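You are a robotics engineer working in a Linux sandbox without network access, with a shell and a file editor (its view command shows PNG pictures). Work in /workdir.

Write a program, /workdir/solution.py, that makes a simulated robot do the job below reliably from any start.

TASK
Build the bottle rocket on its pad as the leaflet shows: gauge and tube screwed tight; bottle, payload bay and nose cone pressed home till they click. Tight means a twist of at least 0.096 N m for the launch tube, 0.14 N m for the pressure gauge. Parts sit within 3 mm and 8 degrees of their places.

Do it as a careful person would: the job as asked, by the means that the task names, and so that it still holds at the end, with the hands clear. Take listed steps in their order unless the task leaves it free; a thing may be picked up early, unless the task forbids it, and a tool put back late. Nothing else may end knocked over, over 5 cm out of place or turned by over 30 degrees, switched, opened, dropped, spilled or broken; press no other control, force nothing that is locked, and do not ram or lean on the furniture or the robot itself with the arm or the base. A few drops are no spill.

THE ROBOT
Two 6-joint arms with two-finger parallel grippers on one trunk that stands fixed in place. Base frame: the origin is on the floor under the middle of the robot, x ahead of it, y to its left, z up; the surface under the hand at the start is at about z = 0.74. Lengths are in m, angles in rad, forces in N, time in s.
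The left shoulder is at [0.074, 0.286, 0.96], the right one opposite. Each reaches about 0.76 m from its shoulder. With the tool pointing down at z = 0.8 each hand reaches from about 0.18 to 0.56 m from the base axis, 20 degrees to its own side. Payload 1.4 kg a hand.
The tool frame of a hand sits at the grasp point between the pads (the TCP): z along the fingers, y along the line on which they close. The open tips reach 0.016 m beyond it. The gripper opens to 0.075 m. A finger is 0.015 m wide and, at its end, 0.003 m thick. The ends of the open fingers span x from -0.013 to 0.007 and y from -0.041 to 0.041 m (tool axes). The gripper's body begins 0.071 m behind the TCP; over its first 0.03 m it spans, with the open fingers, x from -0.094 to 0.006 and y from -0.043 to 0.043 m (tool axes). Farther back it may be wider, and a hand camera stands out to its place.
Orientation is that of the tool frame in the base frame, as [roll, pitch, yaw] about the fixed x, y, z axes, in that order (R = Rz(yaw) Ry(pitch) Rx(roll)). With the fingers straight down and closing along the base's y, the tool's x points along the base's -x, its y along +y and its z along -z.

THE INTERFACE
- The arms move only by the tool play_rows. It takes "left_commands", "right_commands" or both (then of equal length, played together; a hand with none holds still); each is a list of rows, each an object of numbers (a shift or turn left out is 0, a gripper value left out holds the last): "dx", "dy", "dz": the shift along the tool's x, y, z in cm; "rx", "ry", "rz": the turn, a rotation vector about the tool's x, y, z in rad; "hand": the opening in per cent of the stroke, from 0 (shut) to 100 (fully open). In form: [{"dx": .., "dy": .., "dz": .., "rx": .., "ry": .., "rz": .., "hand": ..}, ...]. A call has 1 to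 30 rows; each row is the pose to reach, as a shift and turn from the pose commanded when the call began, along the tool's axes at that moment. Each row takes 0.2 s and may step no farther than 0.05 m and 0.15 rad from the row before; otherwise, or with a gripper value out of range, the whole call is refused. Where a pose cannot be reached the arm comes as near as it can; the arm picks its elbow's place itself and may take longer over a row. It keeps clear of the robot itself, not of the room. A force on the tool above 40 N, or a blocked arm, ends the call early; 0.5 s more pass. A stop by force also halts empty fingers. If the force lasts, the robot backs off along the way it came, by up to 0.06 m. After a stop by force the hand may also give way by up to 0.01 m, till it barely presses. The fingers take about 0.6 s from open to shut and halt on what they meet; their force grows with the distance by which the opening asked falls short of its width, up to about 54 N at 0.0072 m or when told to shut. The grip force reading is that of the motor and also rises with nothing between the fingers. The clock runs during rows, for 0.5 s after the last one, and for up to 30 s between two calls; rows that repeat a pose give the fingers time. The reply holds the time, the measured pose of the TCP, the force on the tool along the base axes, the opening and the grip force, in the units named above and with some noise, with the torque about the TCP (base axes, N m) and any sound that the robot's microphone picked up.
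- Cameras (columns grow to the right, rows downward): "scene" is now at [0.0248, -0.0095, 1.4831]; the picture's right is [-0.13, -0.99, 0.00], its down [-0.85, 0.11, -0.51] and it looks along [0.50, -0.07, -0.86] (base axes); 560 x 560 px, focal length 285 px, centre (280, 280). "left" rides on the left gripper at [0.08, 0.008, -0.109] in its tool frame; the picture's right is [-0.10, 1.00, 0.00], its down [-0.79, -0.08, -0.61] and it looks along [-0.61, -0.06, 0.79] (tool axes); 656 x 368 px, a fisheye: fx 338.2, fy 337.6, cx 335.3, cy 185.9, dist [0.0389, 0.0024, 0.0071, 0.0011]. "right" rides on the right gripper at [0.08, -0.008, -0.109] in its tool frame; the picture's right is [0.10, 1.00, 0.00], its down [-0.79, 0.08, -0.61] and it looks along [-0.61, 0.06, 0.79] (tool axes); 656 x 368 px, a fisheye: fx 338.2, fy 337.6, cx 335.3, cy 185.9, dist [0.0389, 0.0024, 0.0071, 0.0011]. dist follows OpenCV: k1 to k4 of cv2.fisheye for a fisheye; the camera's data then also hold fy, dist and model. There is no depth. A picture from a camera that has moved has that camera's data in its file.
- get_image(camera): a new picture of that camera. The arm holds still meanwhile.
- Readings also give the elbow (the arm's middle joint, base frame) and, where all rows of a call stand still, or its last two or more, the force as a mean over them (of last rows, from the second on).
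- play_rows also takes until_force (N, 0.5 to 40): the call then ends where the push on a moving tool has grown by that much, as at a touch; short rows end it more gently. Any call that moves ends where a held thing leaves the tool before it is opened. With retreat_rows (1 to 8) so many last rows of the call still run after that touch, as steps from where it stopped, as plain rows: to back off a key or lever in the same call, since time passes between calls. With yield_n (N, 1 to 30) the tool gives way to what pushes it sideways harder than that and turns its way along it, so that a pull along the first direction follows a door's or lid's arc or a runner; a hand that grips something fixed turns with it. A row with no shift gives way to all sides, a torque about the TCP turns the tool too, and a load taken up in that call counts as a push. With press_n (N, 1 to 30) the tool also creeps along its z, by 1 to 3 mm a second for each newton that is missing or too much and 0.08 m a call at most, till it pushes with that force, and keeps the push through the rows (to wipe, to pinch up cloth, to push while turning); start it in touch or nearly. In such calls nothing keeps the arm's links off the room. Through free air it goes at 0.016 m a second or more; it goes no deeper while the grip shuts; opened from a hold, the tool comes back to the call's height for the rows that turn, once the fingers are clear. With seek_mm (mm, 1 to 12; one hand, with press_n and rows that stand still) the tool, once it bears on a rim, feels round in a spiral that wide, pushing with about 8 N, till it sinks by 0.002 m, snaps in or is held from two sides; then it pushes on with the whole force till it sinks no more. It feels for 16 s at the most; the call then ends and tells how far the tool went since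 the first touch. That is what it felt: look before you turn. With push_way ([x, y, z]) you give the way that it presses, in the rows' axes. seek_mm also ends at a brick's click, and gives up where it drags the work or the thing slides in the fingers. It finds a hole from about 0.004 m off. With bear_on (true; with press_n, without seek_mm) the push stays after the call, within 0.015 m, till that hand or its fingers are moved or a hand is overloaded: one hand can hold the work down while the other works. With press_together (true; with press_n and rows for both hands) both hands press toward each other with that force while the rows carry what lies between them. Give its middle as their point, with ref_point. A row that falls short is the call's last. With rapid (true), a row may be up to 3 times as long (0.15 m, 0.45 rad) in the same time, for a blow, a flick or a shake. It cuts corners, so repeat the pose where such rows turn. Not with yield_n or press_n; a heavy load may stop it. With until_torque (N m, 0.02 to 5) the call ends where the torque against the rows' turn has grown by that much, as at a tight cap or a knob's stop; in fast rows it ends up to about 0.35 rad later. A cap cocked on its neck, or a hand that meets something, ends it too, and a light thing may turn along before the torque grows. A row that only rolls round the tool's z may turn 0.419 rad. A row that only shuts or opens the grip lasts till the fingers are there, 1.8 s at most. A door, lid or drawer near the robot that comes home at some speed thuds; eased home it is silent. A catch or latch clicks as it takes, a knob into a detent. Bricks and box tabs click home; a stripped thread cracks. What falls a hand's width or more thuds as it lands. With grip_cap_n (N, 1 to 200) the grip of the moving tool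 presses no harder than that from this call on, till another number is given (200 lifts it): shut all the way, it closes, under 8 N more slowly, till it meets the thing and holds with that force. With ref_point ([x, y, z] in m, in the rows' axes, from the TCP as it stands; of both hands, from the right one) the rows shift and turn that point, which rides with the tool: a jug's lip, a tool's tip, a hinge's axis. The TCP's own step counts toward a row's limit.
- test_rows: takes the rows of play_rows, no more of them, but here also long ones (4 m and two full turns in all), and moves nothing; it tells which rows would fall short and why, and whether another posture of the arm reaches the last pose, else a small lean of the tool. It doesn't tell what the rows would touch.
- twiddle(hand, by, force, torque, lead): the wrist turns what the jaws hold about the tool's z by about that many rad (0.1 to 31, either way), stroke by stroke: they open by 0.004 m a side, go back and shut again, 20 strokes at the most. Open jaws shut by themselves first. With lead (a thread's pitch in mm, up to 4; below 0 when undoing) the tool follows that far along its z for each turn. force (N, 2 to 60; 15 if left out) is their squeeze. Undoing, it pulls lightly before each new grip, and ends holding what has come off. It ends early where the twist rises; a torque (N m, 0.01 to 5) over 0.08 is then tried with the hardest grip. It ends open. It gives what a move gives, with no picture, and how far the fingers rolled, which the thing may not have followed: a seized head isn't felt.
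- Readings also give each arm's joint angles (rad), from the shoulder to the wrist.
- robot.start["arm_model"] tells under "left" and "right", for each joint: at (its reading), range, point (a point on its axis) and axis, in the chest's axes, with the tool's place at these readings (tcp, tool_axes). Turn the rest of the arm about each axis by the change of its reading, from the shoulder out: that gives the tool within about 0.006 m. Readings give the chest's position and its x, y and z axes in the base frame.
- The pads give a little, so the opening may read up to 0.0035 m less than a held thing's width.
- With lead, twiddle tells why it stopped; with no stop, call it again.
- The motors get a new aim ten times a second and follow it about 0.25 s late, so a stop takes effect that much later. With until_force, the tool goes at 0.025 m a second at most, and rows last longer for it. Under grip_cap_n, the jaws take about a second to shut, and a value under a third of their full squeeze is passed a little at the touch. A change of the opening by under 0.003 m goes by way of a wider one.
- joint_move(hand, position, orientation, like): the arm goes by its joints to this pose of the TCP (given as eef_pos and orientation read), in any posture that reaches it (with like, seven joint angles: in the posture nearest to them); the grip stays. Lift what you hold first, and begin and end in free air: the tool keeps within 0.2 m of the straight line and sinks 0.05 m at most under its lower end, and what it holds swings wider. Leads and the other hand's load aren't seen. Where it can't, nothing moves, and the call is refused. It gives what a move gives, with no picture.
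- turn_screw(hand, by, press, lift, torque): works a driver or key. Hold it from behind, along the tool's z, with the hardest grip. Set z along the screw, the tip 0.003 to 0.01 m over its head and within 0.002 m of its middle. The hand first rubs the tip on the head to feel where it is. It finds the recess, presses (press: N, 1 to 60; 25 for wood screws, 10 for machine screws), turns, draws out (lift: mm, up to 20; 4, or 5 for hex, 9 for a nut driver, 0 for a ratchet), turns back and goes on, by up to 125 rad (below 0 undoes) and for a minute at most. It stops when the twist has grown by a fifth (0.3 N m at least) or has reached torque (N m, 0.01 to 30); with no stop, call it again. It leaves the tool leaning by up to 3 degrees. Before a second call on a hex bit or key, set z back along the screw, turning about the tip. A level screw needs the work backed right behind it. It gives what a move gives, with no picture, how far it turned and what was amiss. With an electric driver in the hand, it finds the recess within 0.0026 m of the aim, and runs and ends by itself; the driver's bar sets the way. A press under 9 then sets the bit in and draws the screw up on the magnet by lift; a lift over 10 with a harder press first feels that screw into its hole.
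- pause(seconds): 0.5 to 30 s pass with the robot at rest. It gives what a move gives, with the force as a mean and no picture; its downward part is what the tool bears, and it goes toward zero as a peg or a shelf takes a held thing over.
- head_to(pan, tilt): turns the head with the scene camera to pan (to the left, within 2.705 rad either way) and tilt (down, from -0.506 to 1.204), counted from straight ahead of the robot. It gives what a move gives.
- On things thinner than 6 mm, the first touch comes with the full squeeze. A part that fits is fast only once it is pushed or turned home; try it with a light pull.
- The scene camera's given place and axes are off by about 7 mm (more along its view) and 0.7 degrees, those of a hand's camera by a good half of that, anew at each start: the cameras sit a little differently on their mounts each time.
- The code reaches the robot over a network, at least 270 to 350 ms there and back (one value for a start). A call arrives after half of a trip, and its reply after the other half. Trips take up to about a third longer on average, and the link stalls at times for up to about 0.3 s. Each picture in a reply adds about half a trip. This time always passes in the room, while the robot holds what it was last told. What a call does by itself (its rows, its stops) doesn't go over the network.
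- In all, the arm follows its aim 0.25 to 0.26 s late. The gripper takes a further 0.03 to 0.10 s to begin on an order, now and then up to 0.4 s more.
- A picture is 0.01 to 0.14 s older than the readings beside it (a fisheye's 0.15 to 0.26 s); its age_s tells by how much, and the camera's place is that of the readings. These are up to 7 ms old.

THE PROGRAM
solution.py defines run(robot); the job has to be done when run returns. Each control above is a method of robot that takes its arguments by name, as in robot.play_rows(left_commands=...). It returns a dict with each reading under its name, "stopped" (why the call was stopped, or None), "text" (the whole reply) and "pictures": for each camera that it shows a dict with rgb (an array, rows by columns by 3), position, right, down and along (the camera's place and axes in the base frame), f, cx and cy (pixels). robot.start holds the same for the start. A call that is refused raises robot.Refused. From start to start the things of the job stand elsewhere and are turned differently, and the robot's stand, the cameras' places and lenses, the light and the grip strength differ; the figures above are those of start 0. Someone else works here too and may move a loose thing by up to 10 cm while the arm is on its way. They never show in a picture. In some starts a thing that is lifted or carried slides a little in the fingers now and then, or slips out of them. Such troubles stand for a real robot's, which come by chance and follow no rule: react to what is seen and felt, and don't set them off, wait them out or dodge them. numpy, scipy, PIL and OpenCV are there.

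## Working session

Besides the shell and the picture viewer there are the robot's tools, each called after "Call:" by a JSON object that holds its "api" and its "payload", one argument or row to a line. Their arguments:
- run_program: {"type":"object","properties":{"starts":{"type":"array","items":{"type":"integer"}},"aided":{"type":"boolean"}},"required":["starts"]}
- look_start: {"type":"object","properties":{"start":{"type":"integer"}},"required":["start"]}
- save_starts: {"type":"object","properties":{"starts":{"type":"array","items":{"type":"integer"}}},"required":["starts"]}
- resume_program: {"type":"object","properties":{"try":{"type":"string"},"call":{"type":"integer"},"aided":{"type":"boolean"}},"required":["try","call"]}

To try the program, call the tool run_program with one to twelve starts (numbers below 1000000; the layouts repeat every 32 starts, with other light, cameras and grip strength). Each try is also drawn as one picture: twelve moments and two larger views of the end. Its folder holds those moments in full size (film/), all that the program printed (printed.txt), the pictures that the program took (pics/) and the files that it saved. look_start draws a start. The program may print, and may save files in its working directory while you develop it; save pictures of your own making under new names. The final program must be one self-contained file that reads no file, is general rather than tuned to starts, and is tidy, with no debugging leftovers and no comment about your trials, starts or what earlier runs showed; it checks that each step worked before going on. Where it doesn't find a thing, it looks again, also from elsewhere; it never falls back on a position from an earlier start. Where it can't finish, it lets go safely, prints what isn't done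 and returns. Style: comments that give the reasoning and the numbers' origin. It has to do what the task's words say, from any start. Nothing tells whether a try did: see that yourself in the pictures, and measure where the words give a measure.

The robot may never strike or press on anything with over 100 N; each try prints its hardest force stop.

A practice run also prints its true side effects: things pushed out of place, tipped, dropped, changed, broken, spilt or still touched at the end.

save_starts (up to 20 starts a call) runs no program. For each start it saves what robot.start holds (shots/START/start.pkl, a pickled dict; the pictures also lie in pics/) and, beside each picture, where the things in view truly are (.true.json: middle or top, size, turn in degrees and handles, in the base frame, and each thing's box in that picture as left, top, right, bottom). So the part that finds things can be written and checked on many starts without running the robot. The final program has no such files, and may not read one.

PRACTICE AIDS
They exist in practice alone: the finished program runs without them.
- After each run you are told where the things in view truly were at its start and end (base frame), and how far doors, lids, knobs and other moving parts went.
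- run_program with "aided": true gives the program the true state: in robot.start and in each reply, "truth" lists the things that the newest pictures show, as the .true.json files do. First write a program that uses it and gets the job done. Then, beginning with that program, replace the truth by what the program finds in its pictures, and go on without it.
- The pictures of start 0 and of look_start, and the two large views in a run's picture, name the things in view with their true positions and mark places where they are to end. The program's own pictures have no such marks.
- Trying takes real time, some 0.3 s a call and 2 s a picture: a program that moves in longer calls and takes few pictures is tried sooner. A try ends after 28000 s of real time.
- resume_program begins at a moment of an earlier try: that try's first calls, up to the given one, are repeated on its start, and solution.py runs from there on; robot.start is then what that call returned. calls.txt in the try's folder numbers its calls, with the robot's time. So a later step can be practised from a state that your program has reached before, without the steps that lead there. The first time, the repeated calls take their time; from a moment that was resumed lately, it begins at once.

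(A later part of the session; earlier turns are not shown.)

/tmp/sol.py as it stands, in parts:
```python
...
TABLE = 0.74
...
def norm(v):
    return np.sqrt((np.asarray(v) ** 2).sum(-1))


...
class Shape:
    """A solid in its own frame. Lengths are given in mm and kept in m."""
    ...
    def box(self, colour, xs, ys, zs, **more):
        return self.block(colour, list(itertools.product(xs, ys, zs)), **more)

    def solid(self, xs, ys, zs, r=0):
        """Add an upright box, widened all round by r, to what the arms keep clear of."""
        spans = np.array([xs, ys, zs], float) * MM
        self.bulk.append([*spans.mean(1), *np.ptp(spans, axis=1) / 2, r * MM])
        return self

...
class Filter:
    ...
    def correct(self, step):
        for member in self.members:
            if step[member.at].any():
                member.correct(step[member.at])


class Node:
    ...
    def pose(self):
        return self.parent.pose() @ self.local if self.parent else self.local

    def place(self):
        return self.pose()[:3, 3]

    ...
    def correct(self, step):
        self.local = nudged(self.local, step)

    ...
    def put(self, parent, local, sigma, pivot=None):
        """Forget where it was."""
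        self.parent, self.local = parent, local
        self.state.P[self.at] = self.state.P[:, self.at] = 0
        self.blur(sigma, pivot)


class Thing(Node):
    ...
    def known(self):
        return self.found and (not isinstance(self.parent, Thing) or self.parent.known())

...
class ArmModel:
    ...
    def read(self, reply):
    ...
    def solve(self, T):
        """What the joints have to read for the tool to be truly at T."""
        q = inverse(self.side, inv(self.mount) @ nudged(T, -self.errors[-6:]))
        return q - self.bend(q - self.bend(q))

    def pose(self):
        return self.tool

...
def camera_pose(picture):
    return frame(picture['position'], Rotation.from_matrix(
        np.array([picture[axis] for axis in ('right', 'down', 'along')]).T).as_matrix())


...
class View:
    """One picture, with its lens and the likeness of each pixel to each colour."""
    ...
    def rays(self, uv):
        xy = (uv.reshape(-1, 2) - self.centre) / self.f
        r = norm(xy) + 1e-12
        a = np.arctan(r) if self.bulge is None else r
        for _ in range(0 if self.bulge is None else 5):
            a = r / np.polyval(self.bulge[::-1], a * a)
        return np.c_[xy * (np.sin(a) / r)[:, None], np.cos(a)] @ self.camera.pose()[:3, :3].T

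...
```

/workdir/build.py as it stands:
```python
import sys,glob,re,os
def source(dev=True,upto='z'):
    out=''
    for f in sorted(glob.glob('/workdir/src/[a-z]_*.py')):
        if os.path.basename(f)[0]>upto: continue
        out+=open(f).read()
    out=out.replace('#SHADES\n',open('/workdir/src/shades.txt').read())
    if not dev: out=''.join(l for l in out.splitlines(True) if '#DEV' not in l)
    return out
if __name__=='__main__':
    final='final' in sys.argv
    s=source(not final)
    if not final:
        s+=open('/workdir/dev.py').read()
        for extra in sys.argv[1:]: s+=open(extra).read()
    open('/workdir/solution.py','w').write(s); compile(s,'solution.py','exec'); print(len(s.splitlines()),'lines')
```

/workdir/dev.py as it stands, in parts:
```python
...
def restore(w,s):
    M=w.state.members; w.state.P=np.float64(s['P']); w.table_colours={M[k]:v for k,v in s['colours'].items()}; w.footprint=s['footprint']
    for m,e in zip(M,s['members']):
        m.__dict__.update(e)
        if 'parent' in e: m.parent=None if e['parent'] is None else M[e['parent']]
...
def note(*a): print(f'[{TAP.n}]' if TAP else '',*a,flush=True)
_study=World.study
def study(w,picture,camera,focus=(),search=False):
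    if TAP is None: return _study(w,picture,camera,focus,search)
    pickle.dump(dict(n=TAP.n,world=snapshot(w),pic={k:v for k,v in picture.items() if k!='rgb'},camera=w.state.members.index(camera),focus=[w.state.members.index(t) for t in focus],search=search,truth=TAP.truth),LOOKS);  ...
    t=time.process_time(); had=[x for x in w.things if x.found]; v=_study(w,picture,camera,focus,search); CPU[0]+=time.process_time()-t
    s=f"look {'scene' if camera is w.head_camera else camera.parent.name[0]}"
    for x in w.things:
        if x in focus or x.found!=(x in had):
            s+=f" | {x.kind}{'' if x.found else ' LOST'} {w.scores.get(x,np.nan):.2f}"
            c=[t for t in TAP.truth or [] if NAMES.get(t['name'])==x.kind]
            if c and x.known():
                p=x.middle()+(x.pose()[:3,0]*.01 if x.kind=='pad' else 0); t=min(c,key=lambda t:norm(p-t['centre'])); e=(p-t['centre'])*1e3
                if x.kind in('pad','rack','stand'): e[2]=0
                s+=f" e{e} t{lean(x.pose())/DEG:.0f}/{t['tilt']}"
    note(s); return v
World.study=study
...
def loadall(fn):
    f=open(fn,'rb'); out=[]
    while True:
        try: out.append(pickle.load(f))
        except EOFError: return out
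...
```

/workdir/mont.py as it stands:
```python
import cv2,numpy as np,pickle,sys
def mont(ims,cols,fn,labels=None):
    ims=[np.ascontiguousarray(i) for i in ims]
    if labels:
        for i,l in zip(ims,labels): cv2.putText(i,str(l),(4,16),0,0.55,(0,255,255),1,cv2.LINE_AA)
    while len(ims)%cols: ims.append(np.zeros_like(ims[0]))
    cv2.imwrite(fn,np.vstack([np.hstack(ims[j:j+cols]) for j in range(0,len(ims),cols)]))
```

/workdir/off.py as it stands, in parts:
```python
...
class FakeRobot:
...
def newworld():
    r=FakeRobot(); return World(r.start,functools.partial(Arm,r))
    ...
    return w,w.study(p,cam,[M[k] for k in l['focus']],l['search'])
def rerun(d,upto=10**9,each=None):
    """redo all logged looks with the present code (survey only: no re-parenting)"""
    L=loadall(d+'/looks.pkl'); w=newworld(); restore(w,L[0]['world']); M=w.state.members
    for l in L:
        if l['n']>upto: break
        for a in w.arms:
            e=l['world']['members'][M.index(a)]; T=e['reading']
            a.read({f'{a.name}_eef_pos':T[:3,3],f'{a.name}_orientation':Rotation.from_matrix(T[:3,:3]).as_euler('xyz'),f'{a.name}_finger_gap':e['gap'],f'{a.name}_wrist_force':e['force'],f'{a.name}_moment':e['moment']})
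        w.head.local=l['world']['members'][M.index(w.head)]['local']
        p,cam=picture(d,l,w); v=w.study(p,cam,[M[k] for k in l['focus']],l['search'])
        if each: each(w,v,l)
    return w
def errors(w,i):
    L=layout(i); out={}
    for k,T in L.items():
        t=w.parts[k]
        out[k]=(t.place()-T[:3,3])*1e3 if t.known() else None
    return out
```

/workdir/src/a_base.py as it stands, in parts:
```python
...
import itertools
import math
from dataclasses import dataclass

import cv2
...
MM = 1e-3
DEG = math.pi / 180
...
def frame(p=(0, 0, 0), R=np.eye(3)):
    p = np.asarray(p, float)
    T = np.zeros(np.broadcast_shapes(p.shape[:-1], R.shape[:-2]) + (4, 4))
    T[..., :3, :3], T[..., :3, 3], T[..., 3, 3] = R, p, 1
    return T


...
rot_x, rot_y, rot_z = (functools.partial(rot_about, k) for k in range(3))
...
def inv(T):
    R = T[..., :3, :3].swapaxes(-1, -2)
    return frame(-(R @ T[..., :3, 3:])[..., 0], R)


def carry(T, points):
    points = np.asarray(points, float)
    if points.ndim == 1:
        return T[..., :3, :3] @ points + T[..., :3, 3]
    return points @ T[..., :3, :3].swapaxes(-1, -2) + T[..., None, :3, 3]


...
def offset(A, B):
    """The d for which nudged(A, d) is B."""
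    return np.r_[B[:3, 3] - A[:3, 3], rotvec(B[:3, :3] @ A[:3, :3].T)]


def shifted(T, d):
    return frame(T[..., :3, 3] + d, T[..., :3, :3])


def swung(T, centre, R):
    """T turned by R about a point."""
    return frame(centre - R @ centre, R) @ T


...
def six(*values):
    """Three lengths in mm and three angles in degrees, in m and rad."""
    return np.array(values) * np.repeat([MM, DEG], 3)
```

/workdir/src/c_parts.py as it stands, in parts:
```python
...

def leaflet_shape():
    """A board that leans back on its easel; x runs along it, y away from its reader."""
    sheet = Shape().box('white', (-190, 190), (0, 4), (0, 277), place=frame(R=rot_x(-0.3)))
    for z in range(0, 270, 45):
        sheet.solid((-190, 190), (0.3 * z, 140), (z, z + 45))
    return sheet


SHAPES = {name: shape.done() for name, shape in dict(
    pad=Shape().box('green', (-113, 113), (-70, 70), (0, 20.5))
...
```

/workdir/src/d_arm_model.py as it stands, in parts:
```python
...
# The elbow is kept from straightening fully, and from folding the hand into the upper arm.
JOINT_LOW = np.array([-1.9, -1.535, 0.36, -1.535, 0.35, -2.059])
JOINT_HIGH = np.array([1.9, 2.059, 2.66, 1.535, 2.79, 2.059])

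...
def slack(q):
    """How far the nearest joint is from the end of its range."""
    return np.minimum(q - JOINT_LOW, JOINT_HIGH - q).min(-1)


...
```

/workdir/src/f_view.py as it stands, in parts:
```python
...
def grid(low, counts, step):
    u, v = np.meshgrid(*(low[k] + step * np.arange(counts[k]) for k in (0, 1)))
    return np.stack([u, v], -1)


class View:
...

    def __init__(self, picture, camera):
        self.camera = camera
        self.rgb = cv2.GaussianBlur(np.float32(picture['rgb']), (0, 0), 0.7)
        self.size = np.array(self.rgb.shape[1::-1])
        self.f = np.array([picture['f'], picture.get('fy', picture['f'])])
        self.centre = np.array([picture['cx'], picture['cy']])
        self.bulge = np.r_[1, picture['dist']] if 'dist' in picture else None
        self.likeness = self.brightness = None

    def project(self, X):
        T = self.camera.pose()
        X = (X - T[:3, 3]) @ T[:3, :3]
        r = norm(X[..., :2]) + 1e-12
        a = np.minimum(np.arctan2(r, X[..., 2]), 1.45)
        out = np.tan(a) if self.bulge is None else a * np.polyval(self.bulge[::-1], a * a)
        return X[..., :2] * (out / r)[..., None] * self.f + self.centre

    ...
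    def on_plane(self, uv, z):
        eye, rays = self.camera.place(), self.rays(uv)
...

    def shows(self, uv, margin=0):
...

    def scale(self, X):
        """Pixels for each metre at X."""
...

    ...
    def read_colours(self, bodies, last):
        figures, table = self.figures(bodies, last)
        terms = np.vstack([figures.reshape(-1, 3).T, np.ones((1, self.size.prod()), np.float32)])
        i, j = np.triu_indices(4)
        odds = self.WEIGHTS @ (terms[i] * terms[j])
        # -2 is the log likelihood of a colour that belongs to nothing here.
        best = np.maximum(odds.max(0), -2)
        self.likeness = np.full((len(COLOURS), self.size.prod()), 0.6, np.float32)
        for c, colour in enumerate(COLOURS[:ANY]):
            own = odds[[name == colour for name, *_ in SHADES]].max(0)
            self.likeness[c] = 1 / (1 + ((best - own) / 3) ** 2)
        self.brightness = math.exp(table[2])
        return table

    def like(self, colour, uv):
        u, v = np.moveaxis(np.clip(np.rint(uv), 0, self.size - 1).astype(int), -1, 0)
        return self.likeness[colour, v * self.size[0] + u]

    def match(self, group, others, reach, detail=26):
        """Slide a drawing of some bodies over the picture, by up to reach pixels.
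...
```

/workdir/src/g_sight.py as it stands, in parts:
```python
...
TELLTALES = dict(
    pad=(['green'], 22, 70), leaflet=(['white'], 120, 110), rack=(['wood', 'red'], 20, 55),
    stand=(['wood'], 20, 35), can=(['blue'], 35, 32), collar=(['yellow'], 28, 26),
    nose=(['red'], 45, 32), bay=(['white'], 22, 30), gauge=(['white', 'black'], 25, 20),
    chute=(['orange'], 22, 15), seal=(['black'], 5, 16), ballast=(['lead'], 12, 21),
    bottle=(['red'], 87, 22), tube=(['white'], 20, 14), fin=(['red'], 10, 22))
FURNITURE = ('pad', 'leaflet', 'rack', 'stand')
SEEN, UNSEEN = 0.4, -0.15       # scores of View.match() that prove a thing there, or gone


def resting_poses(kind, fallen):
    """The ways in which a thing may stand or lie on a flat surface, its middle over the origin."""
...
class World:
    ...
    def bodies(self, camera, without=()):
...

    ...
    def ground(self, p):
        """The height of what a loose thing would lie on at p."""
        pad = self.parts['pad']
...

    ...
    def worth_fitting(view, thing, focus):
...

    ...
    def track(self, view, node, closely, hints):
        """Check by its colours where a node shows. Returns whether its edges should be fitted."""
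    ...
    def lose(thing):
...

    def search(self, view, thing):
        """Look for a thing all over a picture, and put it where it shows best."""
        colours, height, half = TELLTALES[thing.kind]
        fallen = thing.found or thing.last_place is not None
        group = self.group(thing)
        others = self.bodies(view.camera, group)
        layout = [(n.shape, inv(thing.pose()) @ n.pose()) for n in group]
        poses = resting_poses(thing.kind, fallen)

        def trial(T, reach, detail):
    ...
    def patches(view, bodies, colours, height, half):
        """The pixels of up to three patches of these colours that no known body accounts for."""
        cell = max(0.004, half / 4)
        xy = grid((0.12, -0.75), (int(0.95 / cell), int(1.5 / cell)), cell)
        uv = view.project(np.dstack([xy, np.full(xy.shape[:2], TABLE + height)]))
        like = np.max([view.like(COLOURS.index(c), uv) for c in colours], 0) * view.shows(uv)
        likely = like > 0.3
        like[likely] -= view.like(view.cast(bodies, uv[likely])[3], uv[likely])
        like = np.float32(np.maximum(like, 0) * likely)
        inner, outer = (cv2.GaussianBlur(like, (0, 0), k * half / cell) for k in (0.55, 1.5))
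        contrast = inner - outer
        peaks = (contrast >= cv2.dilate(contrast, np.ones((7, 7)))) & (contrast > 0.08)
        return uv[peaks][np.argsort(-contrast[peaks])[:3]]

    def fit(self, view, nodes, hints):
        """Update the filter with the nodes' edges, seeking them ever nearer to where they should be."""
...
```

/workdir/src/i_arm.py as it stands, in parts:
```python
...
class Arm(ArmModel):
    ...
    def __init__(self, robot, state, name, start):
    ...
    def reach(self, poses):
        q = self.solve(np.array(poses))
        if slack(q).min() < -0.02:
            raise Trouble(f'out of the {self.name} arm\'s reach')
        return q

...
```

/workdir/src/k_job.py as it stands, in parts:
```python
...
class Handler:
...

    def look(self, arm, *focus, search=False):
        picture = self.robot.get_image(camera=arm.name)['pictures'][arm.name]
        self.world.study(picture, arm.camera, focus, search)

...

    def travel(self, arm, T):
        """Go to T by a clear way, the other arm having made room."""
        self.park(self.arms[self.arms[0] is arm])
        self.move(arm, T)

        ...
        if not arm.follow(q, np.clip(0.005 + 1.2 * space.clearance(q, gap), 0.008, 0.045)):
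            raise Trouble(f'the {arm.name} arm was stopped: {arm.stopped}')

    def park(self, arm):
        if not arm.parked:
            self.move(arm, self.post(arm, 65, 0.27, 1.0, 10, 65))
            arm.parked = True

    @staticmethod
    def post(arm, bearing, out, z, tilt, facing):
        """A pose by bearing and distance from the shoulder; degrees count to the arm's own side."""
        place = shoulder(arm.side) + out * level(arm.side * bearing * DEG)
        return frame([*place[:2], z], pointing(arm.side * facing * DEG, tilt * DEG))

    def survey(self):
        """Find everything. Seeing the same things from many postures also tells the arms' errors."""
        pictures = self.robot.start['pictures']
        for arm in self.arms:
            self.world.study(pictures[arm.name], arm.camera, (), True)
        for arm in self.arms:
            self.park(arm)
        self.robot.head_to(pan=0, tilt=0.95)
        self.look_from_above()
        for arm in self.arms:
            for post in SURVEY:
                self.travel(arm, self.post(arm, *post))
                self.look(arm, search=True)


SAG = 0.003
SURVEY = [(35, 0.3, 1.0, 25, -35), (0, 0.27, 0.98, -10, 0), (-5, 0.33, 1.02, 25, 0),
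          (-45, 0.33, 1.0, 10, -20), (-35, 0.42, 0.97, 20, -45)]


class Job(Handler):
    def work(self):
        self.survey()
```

View /workdir/v/a.png

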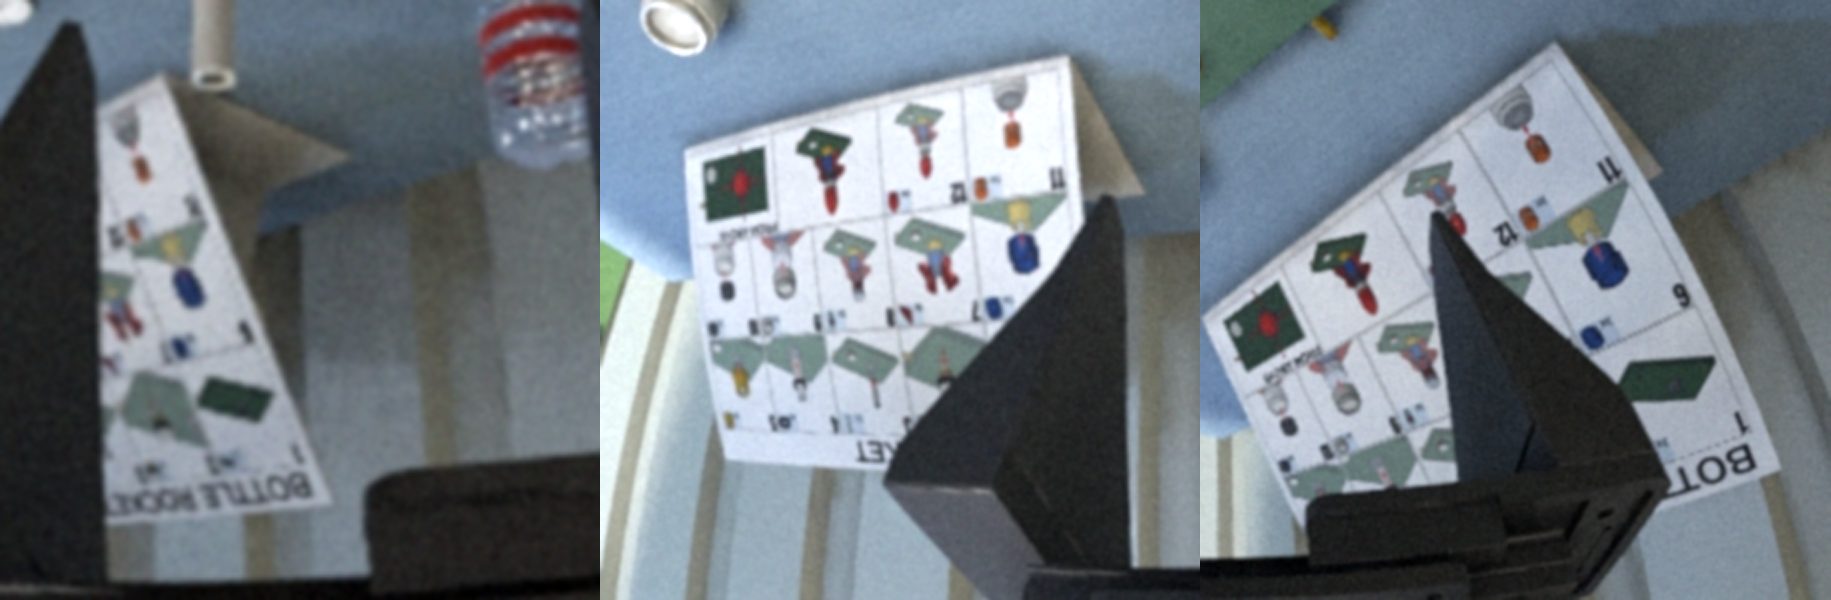

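```bash
cd /workdir && export OMP_NUM_THREADS=1 OPENBLAS_NUM_THREADS=1 && cat > t.py <<'E'
exec(open('/workdir/off.py').read())
s,Q=pickle.load(open('/tmp/w.pkl','rb')); w=newworld(); restore(w,s); a=w.arms[0]; v=View(FakeRobot().start['pictures']['left'],a.camera)
C={6:((230,150),3,0),10:((0,60),2,600),14:((290,20),1.724,1200)}
P=dict(bl={6:(163,73),10:(1068,55),14:(1556,41)},br={10:(684,150)},tl={6:(332,505),14:(1781,471)},tr={10:(726,459)},foot={6:(350,156),10:(1144,193),14:(1662,174)})
X={}
for k,obs in P.items():
    A=np.zeros((3,3)); b=np.zeros(3)
    for n,(u,vv) in obs.items():
        o,z,x0=C[n]; a.q=Q[n]; a.correct(0); uv=np.array([(u-x0+.5)/z-.5+o[0],(vv+.5)/z-.5+o[1]]); r=v.rays(uv)[0]; M=np.eye(3)-np.outer(r,r); A+=M; b+=M@a.camera.place()
    if len(obs)==1:
        z=TABLE if k=='br' else X['tl'][2]; A[2,2]+=1; b[2]+=z
    X[k]=np.linalg.solve(A,b); print(k,X[k]*1e3)
print(norm(X['bl']-X['br']),norm(X['tl']-X['tr']),norm(X['tl']-X['bl']),X['tl']-X['bl'],X['tr']-X['br'],X['foot']-X['bl'])
E
python3 t.py
```

```text
bl [594.36 121.86 746.19]
br [ 620.37 -313.05  740.  ]
tl [ 741.4   128.71 1009.3 ]
tr [ 749.99 -275.17 1009.3 ]
foot [783.27 128.68 746.25]
0.4357344663195191 0.40397117696769586 0.30148737901708 [0.15 0.01 0.26] [0.13 0.04 0.27] [0.19 0.01 0.  ]
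```

```bash
cd /workdir && export OMP_NUM_THREADS=1 OPENBLAS_NUM_THREADS=1 && python3 - <<'E'
import re
s=open('src/c_parts.py').read()
a=s.index('def leaflet_shape'); b=s.index('SHAPES = {')
s=s[:a]+'''def leaflet_shape():
    """An A3 card that leans back on a folded foot; x runs along it, y away from its reader."""
    sheet = Shape().box('white', (-210, 210), (0, 2), (0, 297), place=frame(R=rot_x(-0.5)))
    for z in range(0, 260, 20):
        sheet.solid((-215, 215), (0.54 * z - 3, 190), (z, z + 20))
    return sheet


'''+s[b:]
open('src/c_parts.py','w').write(s)

s=open('src/g_sight.py').read()
a=s.index('    def study('); b=s.index('    @staticmethod\n    def worth_fitting')
s=s[:a]+'''    def posture(self):
        return [(arm.q, arm.gap) for arm in self.arms], self.head.local

    def revisit(self, views):
        """Each of some views in turn, with the robot as it stood for that picture."""
        now = self.posture()
        for view in [*views, None]:
            joints, self.head.local = view.posture if view else now
            for arm, (arm.q, arm.gap) in zip(self.arms, joints):
                arm.correct(0)
            if view:
                yield view

    def study(self, picture, camera, focus=(), widely=False):
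        """Learn from a picture. The things in focus are checked more closely than the rest,
        and sought anew if they are not where they were."""
        view = View(picture, camera, self.posture())
        self.table_colours[camera] = view.read_colours(self.bodies(camera),
                                                       self.table_colours.get(camera))
        self.scores, hints, nodes = {}, {}, []
        fingers = camera.parent.fingers if widely and camera is not self.head_camera else []
        for node in fingers + self.things:
            if node in fingers or node.known() and self.worth_fitting(view, node, focus):
                if self.track(view, node, node in focus, hints):
                    nodes.append(node)
        self.fit(view, [n for n in nodes if n in fingers or n.known()], hints)
        for thing in focus:
            if not thing.found or not thing.built and self.scores.get(thing, 1) < SEEN and (
                    thing.kind in TELLTALES and thing.parent not in self.arms):
                self.find(thing, [view], SURE)
        return view

'''+s[b:]
a=s.index('    def search('); b=s.index('    @staticmethod\n    def patches')
s=s[:a]+'''    def trial(self, view, thing, T, reach, detail=26):
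        """How well a thing shows within reach of the pose T: the score, its weight as evidence,
        the best pose, and a hint for fit()."""
        group, X = self.group(thing), carry(T, thing.shape.centre)
        pixels = view.scale(X) * thing.shape.radius
        if not view.shows(view.project(X), -0.5 * pixels):
            return 0, 0, T, None
        score, share, shift, noise = view.match(
            [(n.shape, T @ inv(thing.pose()) @ n.pose(), None) for n in group],
            self.bodies(view.camera, group), reach * view.scale(X) + 2, detail)
        if shift is None or share < (0.3 if thing.kind in FURNITURE else 0.5):
            return 0, 0, T, None
        uv = view.project(X) + shift
        return (score, share * min(1, pixels / 16), shifted(T, view.on_plane(uv, X[2]) - X),
                (thing.shape.centre, uv, noise))

    def sightings(self, view, thing):
        """The poses, with their scores, in which a thing would best explain patches of its colour."""
        colours, height, half = TELLTALES[thing.kind]
        fallen = thing.last_place is not None
        poses, reach = resting_poses(thing.kind, fallen), 0.5 * thing.shape.radius + 0.01
        others = self.bodies(view.camera, self.group(thing))
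        for uv in self.patches(view, others, colours, height * MM, half * MM):
            floor = TABLE if thing.kind in FURNITURE else self.ground(view.on_plane(uv, TABLE + 0.02))
            tried = []
            for T in poses:
                up = carry(T, thing.shape.centre)[2] if fallen else height * MM
                T = shifted(T, [*view.on_plane(uv, floor + up)[:2], floor])
                tried.append(self.trial(view, thing, T, reach, 16))
            T = max(tried, key=first)[2]
            score, weight, T, _ = max(
                (self.trial(view, thing, swung(T, carry(T, thing.shape.centre), rot_z(yaw * DEG)),
                            0.3 * reach) for yaw in ((0, -5, 5) if len(poses) > 1 else (0,))), key=first)
            if score > 0.2 and (abs(T[:2, 3] - AREA[0]) < AREA[1]).all():
                yield score * weight ** 0.3, T

    def find(self, thing, views, needed=SEEN):
        """Put a thing where some views agree best that it is. Returns whether there is such a place."""
        if thing.found:
            thing.last_place = thing.place()
        sightings = sorted((s for view in self.revisit(views) for s in self.sightings(view, thing)),
                           key=first, reverse=True)
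        poses = [thing.pose()] * thing.found
        for _, T in sightings:
            if len(poses) < 6 and all(norm(offset(T, P) * [1, 1, 1, .03, .03, .03]) > 0.015 for P in poses):
                poses.append(T)
        polls = []
        for T in poses:
            votes = [self.trial(view, thing, T, 0.008) for view in self.revisit(views)]
            scores, weights = np.array([vote[:2] for vote in votes]).T
            polls.append((scores @ weights / (weights.sum() + 0.1), votes))
        score, votes = max(polls, key=first, default=(-1, None))
        self.polls = [(round(float(s), 2), T[:2, 3].round(2).tolist()) for (s, _), T in zip(polls, poses)] #DEV
        if thing.found and (score < needed or score < polls[0][0] + 0.1):
            if polls[0][0] < UNSEEN:
                self.lose(thing)
            return thing.found
        if score < needed:
            return False
        T = max(votes, key=lambda vote: vote[0] * vote[1])[2]
        thing.put(None, T, six(30, 30, 0.1, 0, 0, 8) if abs(T[2, 2]) > 0.99 else six(30, 30, 1.5, 4, 4, 12),
                  carry(T, thing.shape.centre))
        thing.found, self.scores[thing] = True, score
        for view, (fits, _, _, hint) in zip(self.revisit(views), votes):
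            if fits > SEEN / 2:
                self.fit(view, self.group(thing), {thing: hint})
        self.footprint.append(thing.place()[:2])
        return True

'''+s[b:]
s=s.replace('''SEEN, UNSEEN = 0.4, -0.15       # scores of View.match() that prove a thing there, or gone
''','''# Scores of View.match(): enough from one picture, enough from several, and proof of absence.
SURE, SEEN, UNSEEN = 0.5, 0.33, -0.15
AREA = (0.54, 0), (0.4, 0.7)        # the middle and the half sizes of where things are sought
first = operator.itemgetter(0)
''')
s=s.replace("xy = grid((0.12, -0.75), (int(0.95 / cell), int(1.5 / cell)), cell)","xy = grid(np.subtract(*AREA) - 0.03, (np.add(AREA[1], 0.03) * 2 / cell).astype(int), cell)")
s=s.replace("leaflet=(['white'], 120, 110)","leaflet=(['white'], 60, 80)")
open('src/g_sight.py','w').write(s)
s=open('src/a_base.py').read().replace('import math\n','import math\nimport operator\n'); open('src/a_base.py','w').write(s)
s=open('src/f_view.py').read().replace('''    def __init__(self, picture, camera):
        self.camera = camera
''','''    def __init__(self, picture, camera, posture):
        self.camera, self.posture = camera, posture
''').replace("self.size.prod()), 0.6, np.float32)","self.size.prod()), 0.6, np.float16)").replace("return self.likeness[colour, v * self.size[0] + u]","return np.float32(self.likeness[colour, v * self.size[0] + u])")
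open('src/f_view.py','w').write(s)
s=open('src/i_arm.py').read().replace("if slack(q).min() < -0.02:","if slack(q).min() < 0:"); open('src/i_arm.py','w').write(s)
s=open('src/d_arm_model.py').read().replace("[-1.9, -1.535, 0.36, -1.535, 0.35, -2.059]","[-1.9, -1.51, 0.36, -1.51, 0.35, -2.03]").replace("[1.9, 2.059, 2.66, 1.535, 2.79, 2.059]","[1.9, 2.03, 2.66, 1.51, 2.79, 2.03]"); open('src/d_arm_model.py','w').write(s)

s=open('src/k_job.py').read()
a=s.index('    def look('); b=s.index('    def travel')
s=s[:a]+'''    def look(self, arm, *focus, widely=False):
        picture = self.robot.get_image(camera=arm.name)['pictures'][arm.name]
        return self.world.study(picture, arm.camera, focus, widely)

    def look_from_above(self):
        for arm in self.arms:
            self.park(arm)
        picture = self.robot.get_image(camera='scene')['pictures']['scene']
        self.world.head.local = camera_pose(picture)
        return self.world.study(picture, self.world.head_camera)

'''+s[b:]
a=s.index('    def survey')
s=s[:a]+'''    def survey(self):
        """Find everything. Seeing the same things from many postures also tells the arms' errors."""
        world = self.world
        self.robot.head_to(pan=0, tilt=0.95)
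        views = [self.look_from_above()]
        world.find(self.parts['leaflet'], views, 0.2)
        for arm, post in itertools.product(self.arms, SURVEY):
            for kind in LANDMARKS:
                if not self.parts[kind].found:
                    world.find(self.parts[kind], views[-1:], SURE)
            self.travel(arm, self.post(arm, *post))
            views.append(self.look(arm, widely=True))
        for kind in TELLTALES:
            if kind in self.parts and self.parts[kind].parent is None:
                world.find(self.parts[kind], views)
                note(kind, world.polls) #DEV


SAG = 0.003
LANDMARKS = ('pad', 'rack', 'stand', 'can', 'collar', 'nose')
SURVEY = [(45, 0.2, 0.97, 0, 20), (15, 0.38, 0.97, 4, -60), (-30, 0.43, 0.97, 12, -55),
          (0, 0.36, 1.0, 28, -5), (-15, 0.32, 0.97, 0, 10), (-45, 0.2, 0.97, 0, 5)]


class Job(Handler):
    def work(self):
        self.survey()
'''
open('src/k_job.py','w').write(s)
s=open('dev.py').read().replace('search=False','widely=False').replace('focus,search)','focus,widely)').replace('search=search','search=widely').replace("    note(s); return v","    if '|' in s: note(s)\n    return v"); open('dev.py','w').write(s)
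E
grep -n "last_place" src/*.py; python3 build.py
```

```text
src/e_world.py:69:        self.last_place = None
src/g_sight.py:143:        thing.last_place = thing.place()
src/g_sight.py:165:        fallen = thing.last_place is not None
src/g_sight.py:185:            thing.last_place = thing.place()
1570 lines
```

```bash
cd /workdir && export OMP_NUM_THREADS=1 OPENBLAS_NUM_THREADS=1 && python3 - <<'E'
s=open('src/g_sight.py').read()
s=s.replace("def sightings(self, view, thing):","def sightings(self, view, thing, fallen):").replace("        fallen = thing.last_place is not None\n","")
s=s.replace("def find(self, thing, views, needed=SEEN):","def find(self, thing, views, needed=SEEN, fallen=True):").replace('''        if thing.found:
            thing.last_place = thing.place()
        sightings = sorted((s for view in self.revisit(views) for s in self.sightings(view, thing)),
                           key=first, reverse=True)''','''        sightings = sorted((sighting for view in self.revisit(views)
                            for sighting in self.sightings(view, thing, fallen)), key=first, reverse=True)''')
open('src/g_sight.py','w').write(s)
s=open('src/k_job.py').read().replace("views[-1:], SURE)","views[-1:], SURE, fallen=False)").replace("world.find(self.parts[kind], views)","world.find(self.parts[kind], views, fallen=False)").replace("                note(kind, world.polls) #DEV\n","                self.polls[kind] = world.polls #DEV\n").replace("        world = self.world\n        self.robot.head_to","        world = self.world\n        self.polls = {} #DEV\n        self.robot.head_to")
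open('src/k_job.py','w').write(s)
s=open('off.py').read()
a=s.index('def rerun'); b=s.index('def errors')
s=s[:a]+'''def setread(w,l):
    M=w.state.members
    for a in w.arms:
        e=l['world']['members'][M.index(a)]; T=e['reading']
        a.read({f'{a.name}_eef_pos':T[:3,3],f'{a.name}_orientation':Rotation.from_matrix(T[:3,:3]).as_euler('xyz'),f'{a.name}_finger_gap':e['gap'],f'{a.name}_wrist_force':e['force'],f'{a.name}_moment':e['moment']})
    w.head.local=l['world']['members'][M.index(w.head)]['local']
def note(*a): pass
def rerun(d,each=None):
    """redo the survey of a run with the present code"""
    L=loadall(d+'/looks.pkl'); r=FakeRobot(); r.head_to=lambda **k:None; j=Job(r); w=j.world; M=w.state.members; it=iter(L); j.views=[]
    for a in w.arms: a.camera.local=L[0]['world']['members'][M.index(a.camera)]['local']
    def look(arm=None,*focus,widely=False):
        l=next(it); setread(w,l); p,cam=picture(d,l,w); v=w.study(p,cam,focus,widely); j.views.append(v)
        if each: each(w,v,l)
        return v
    j.look=j.look_from_above=look; j.travel=j.park=lambda *a,**k:None; j.survey()
    return j
'''+s[b:]
open('off.py','w').write(s)
E
python3 build.py
```

```text
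1568 lines
```

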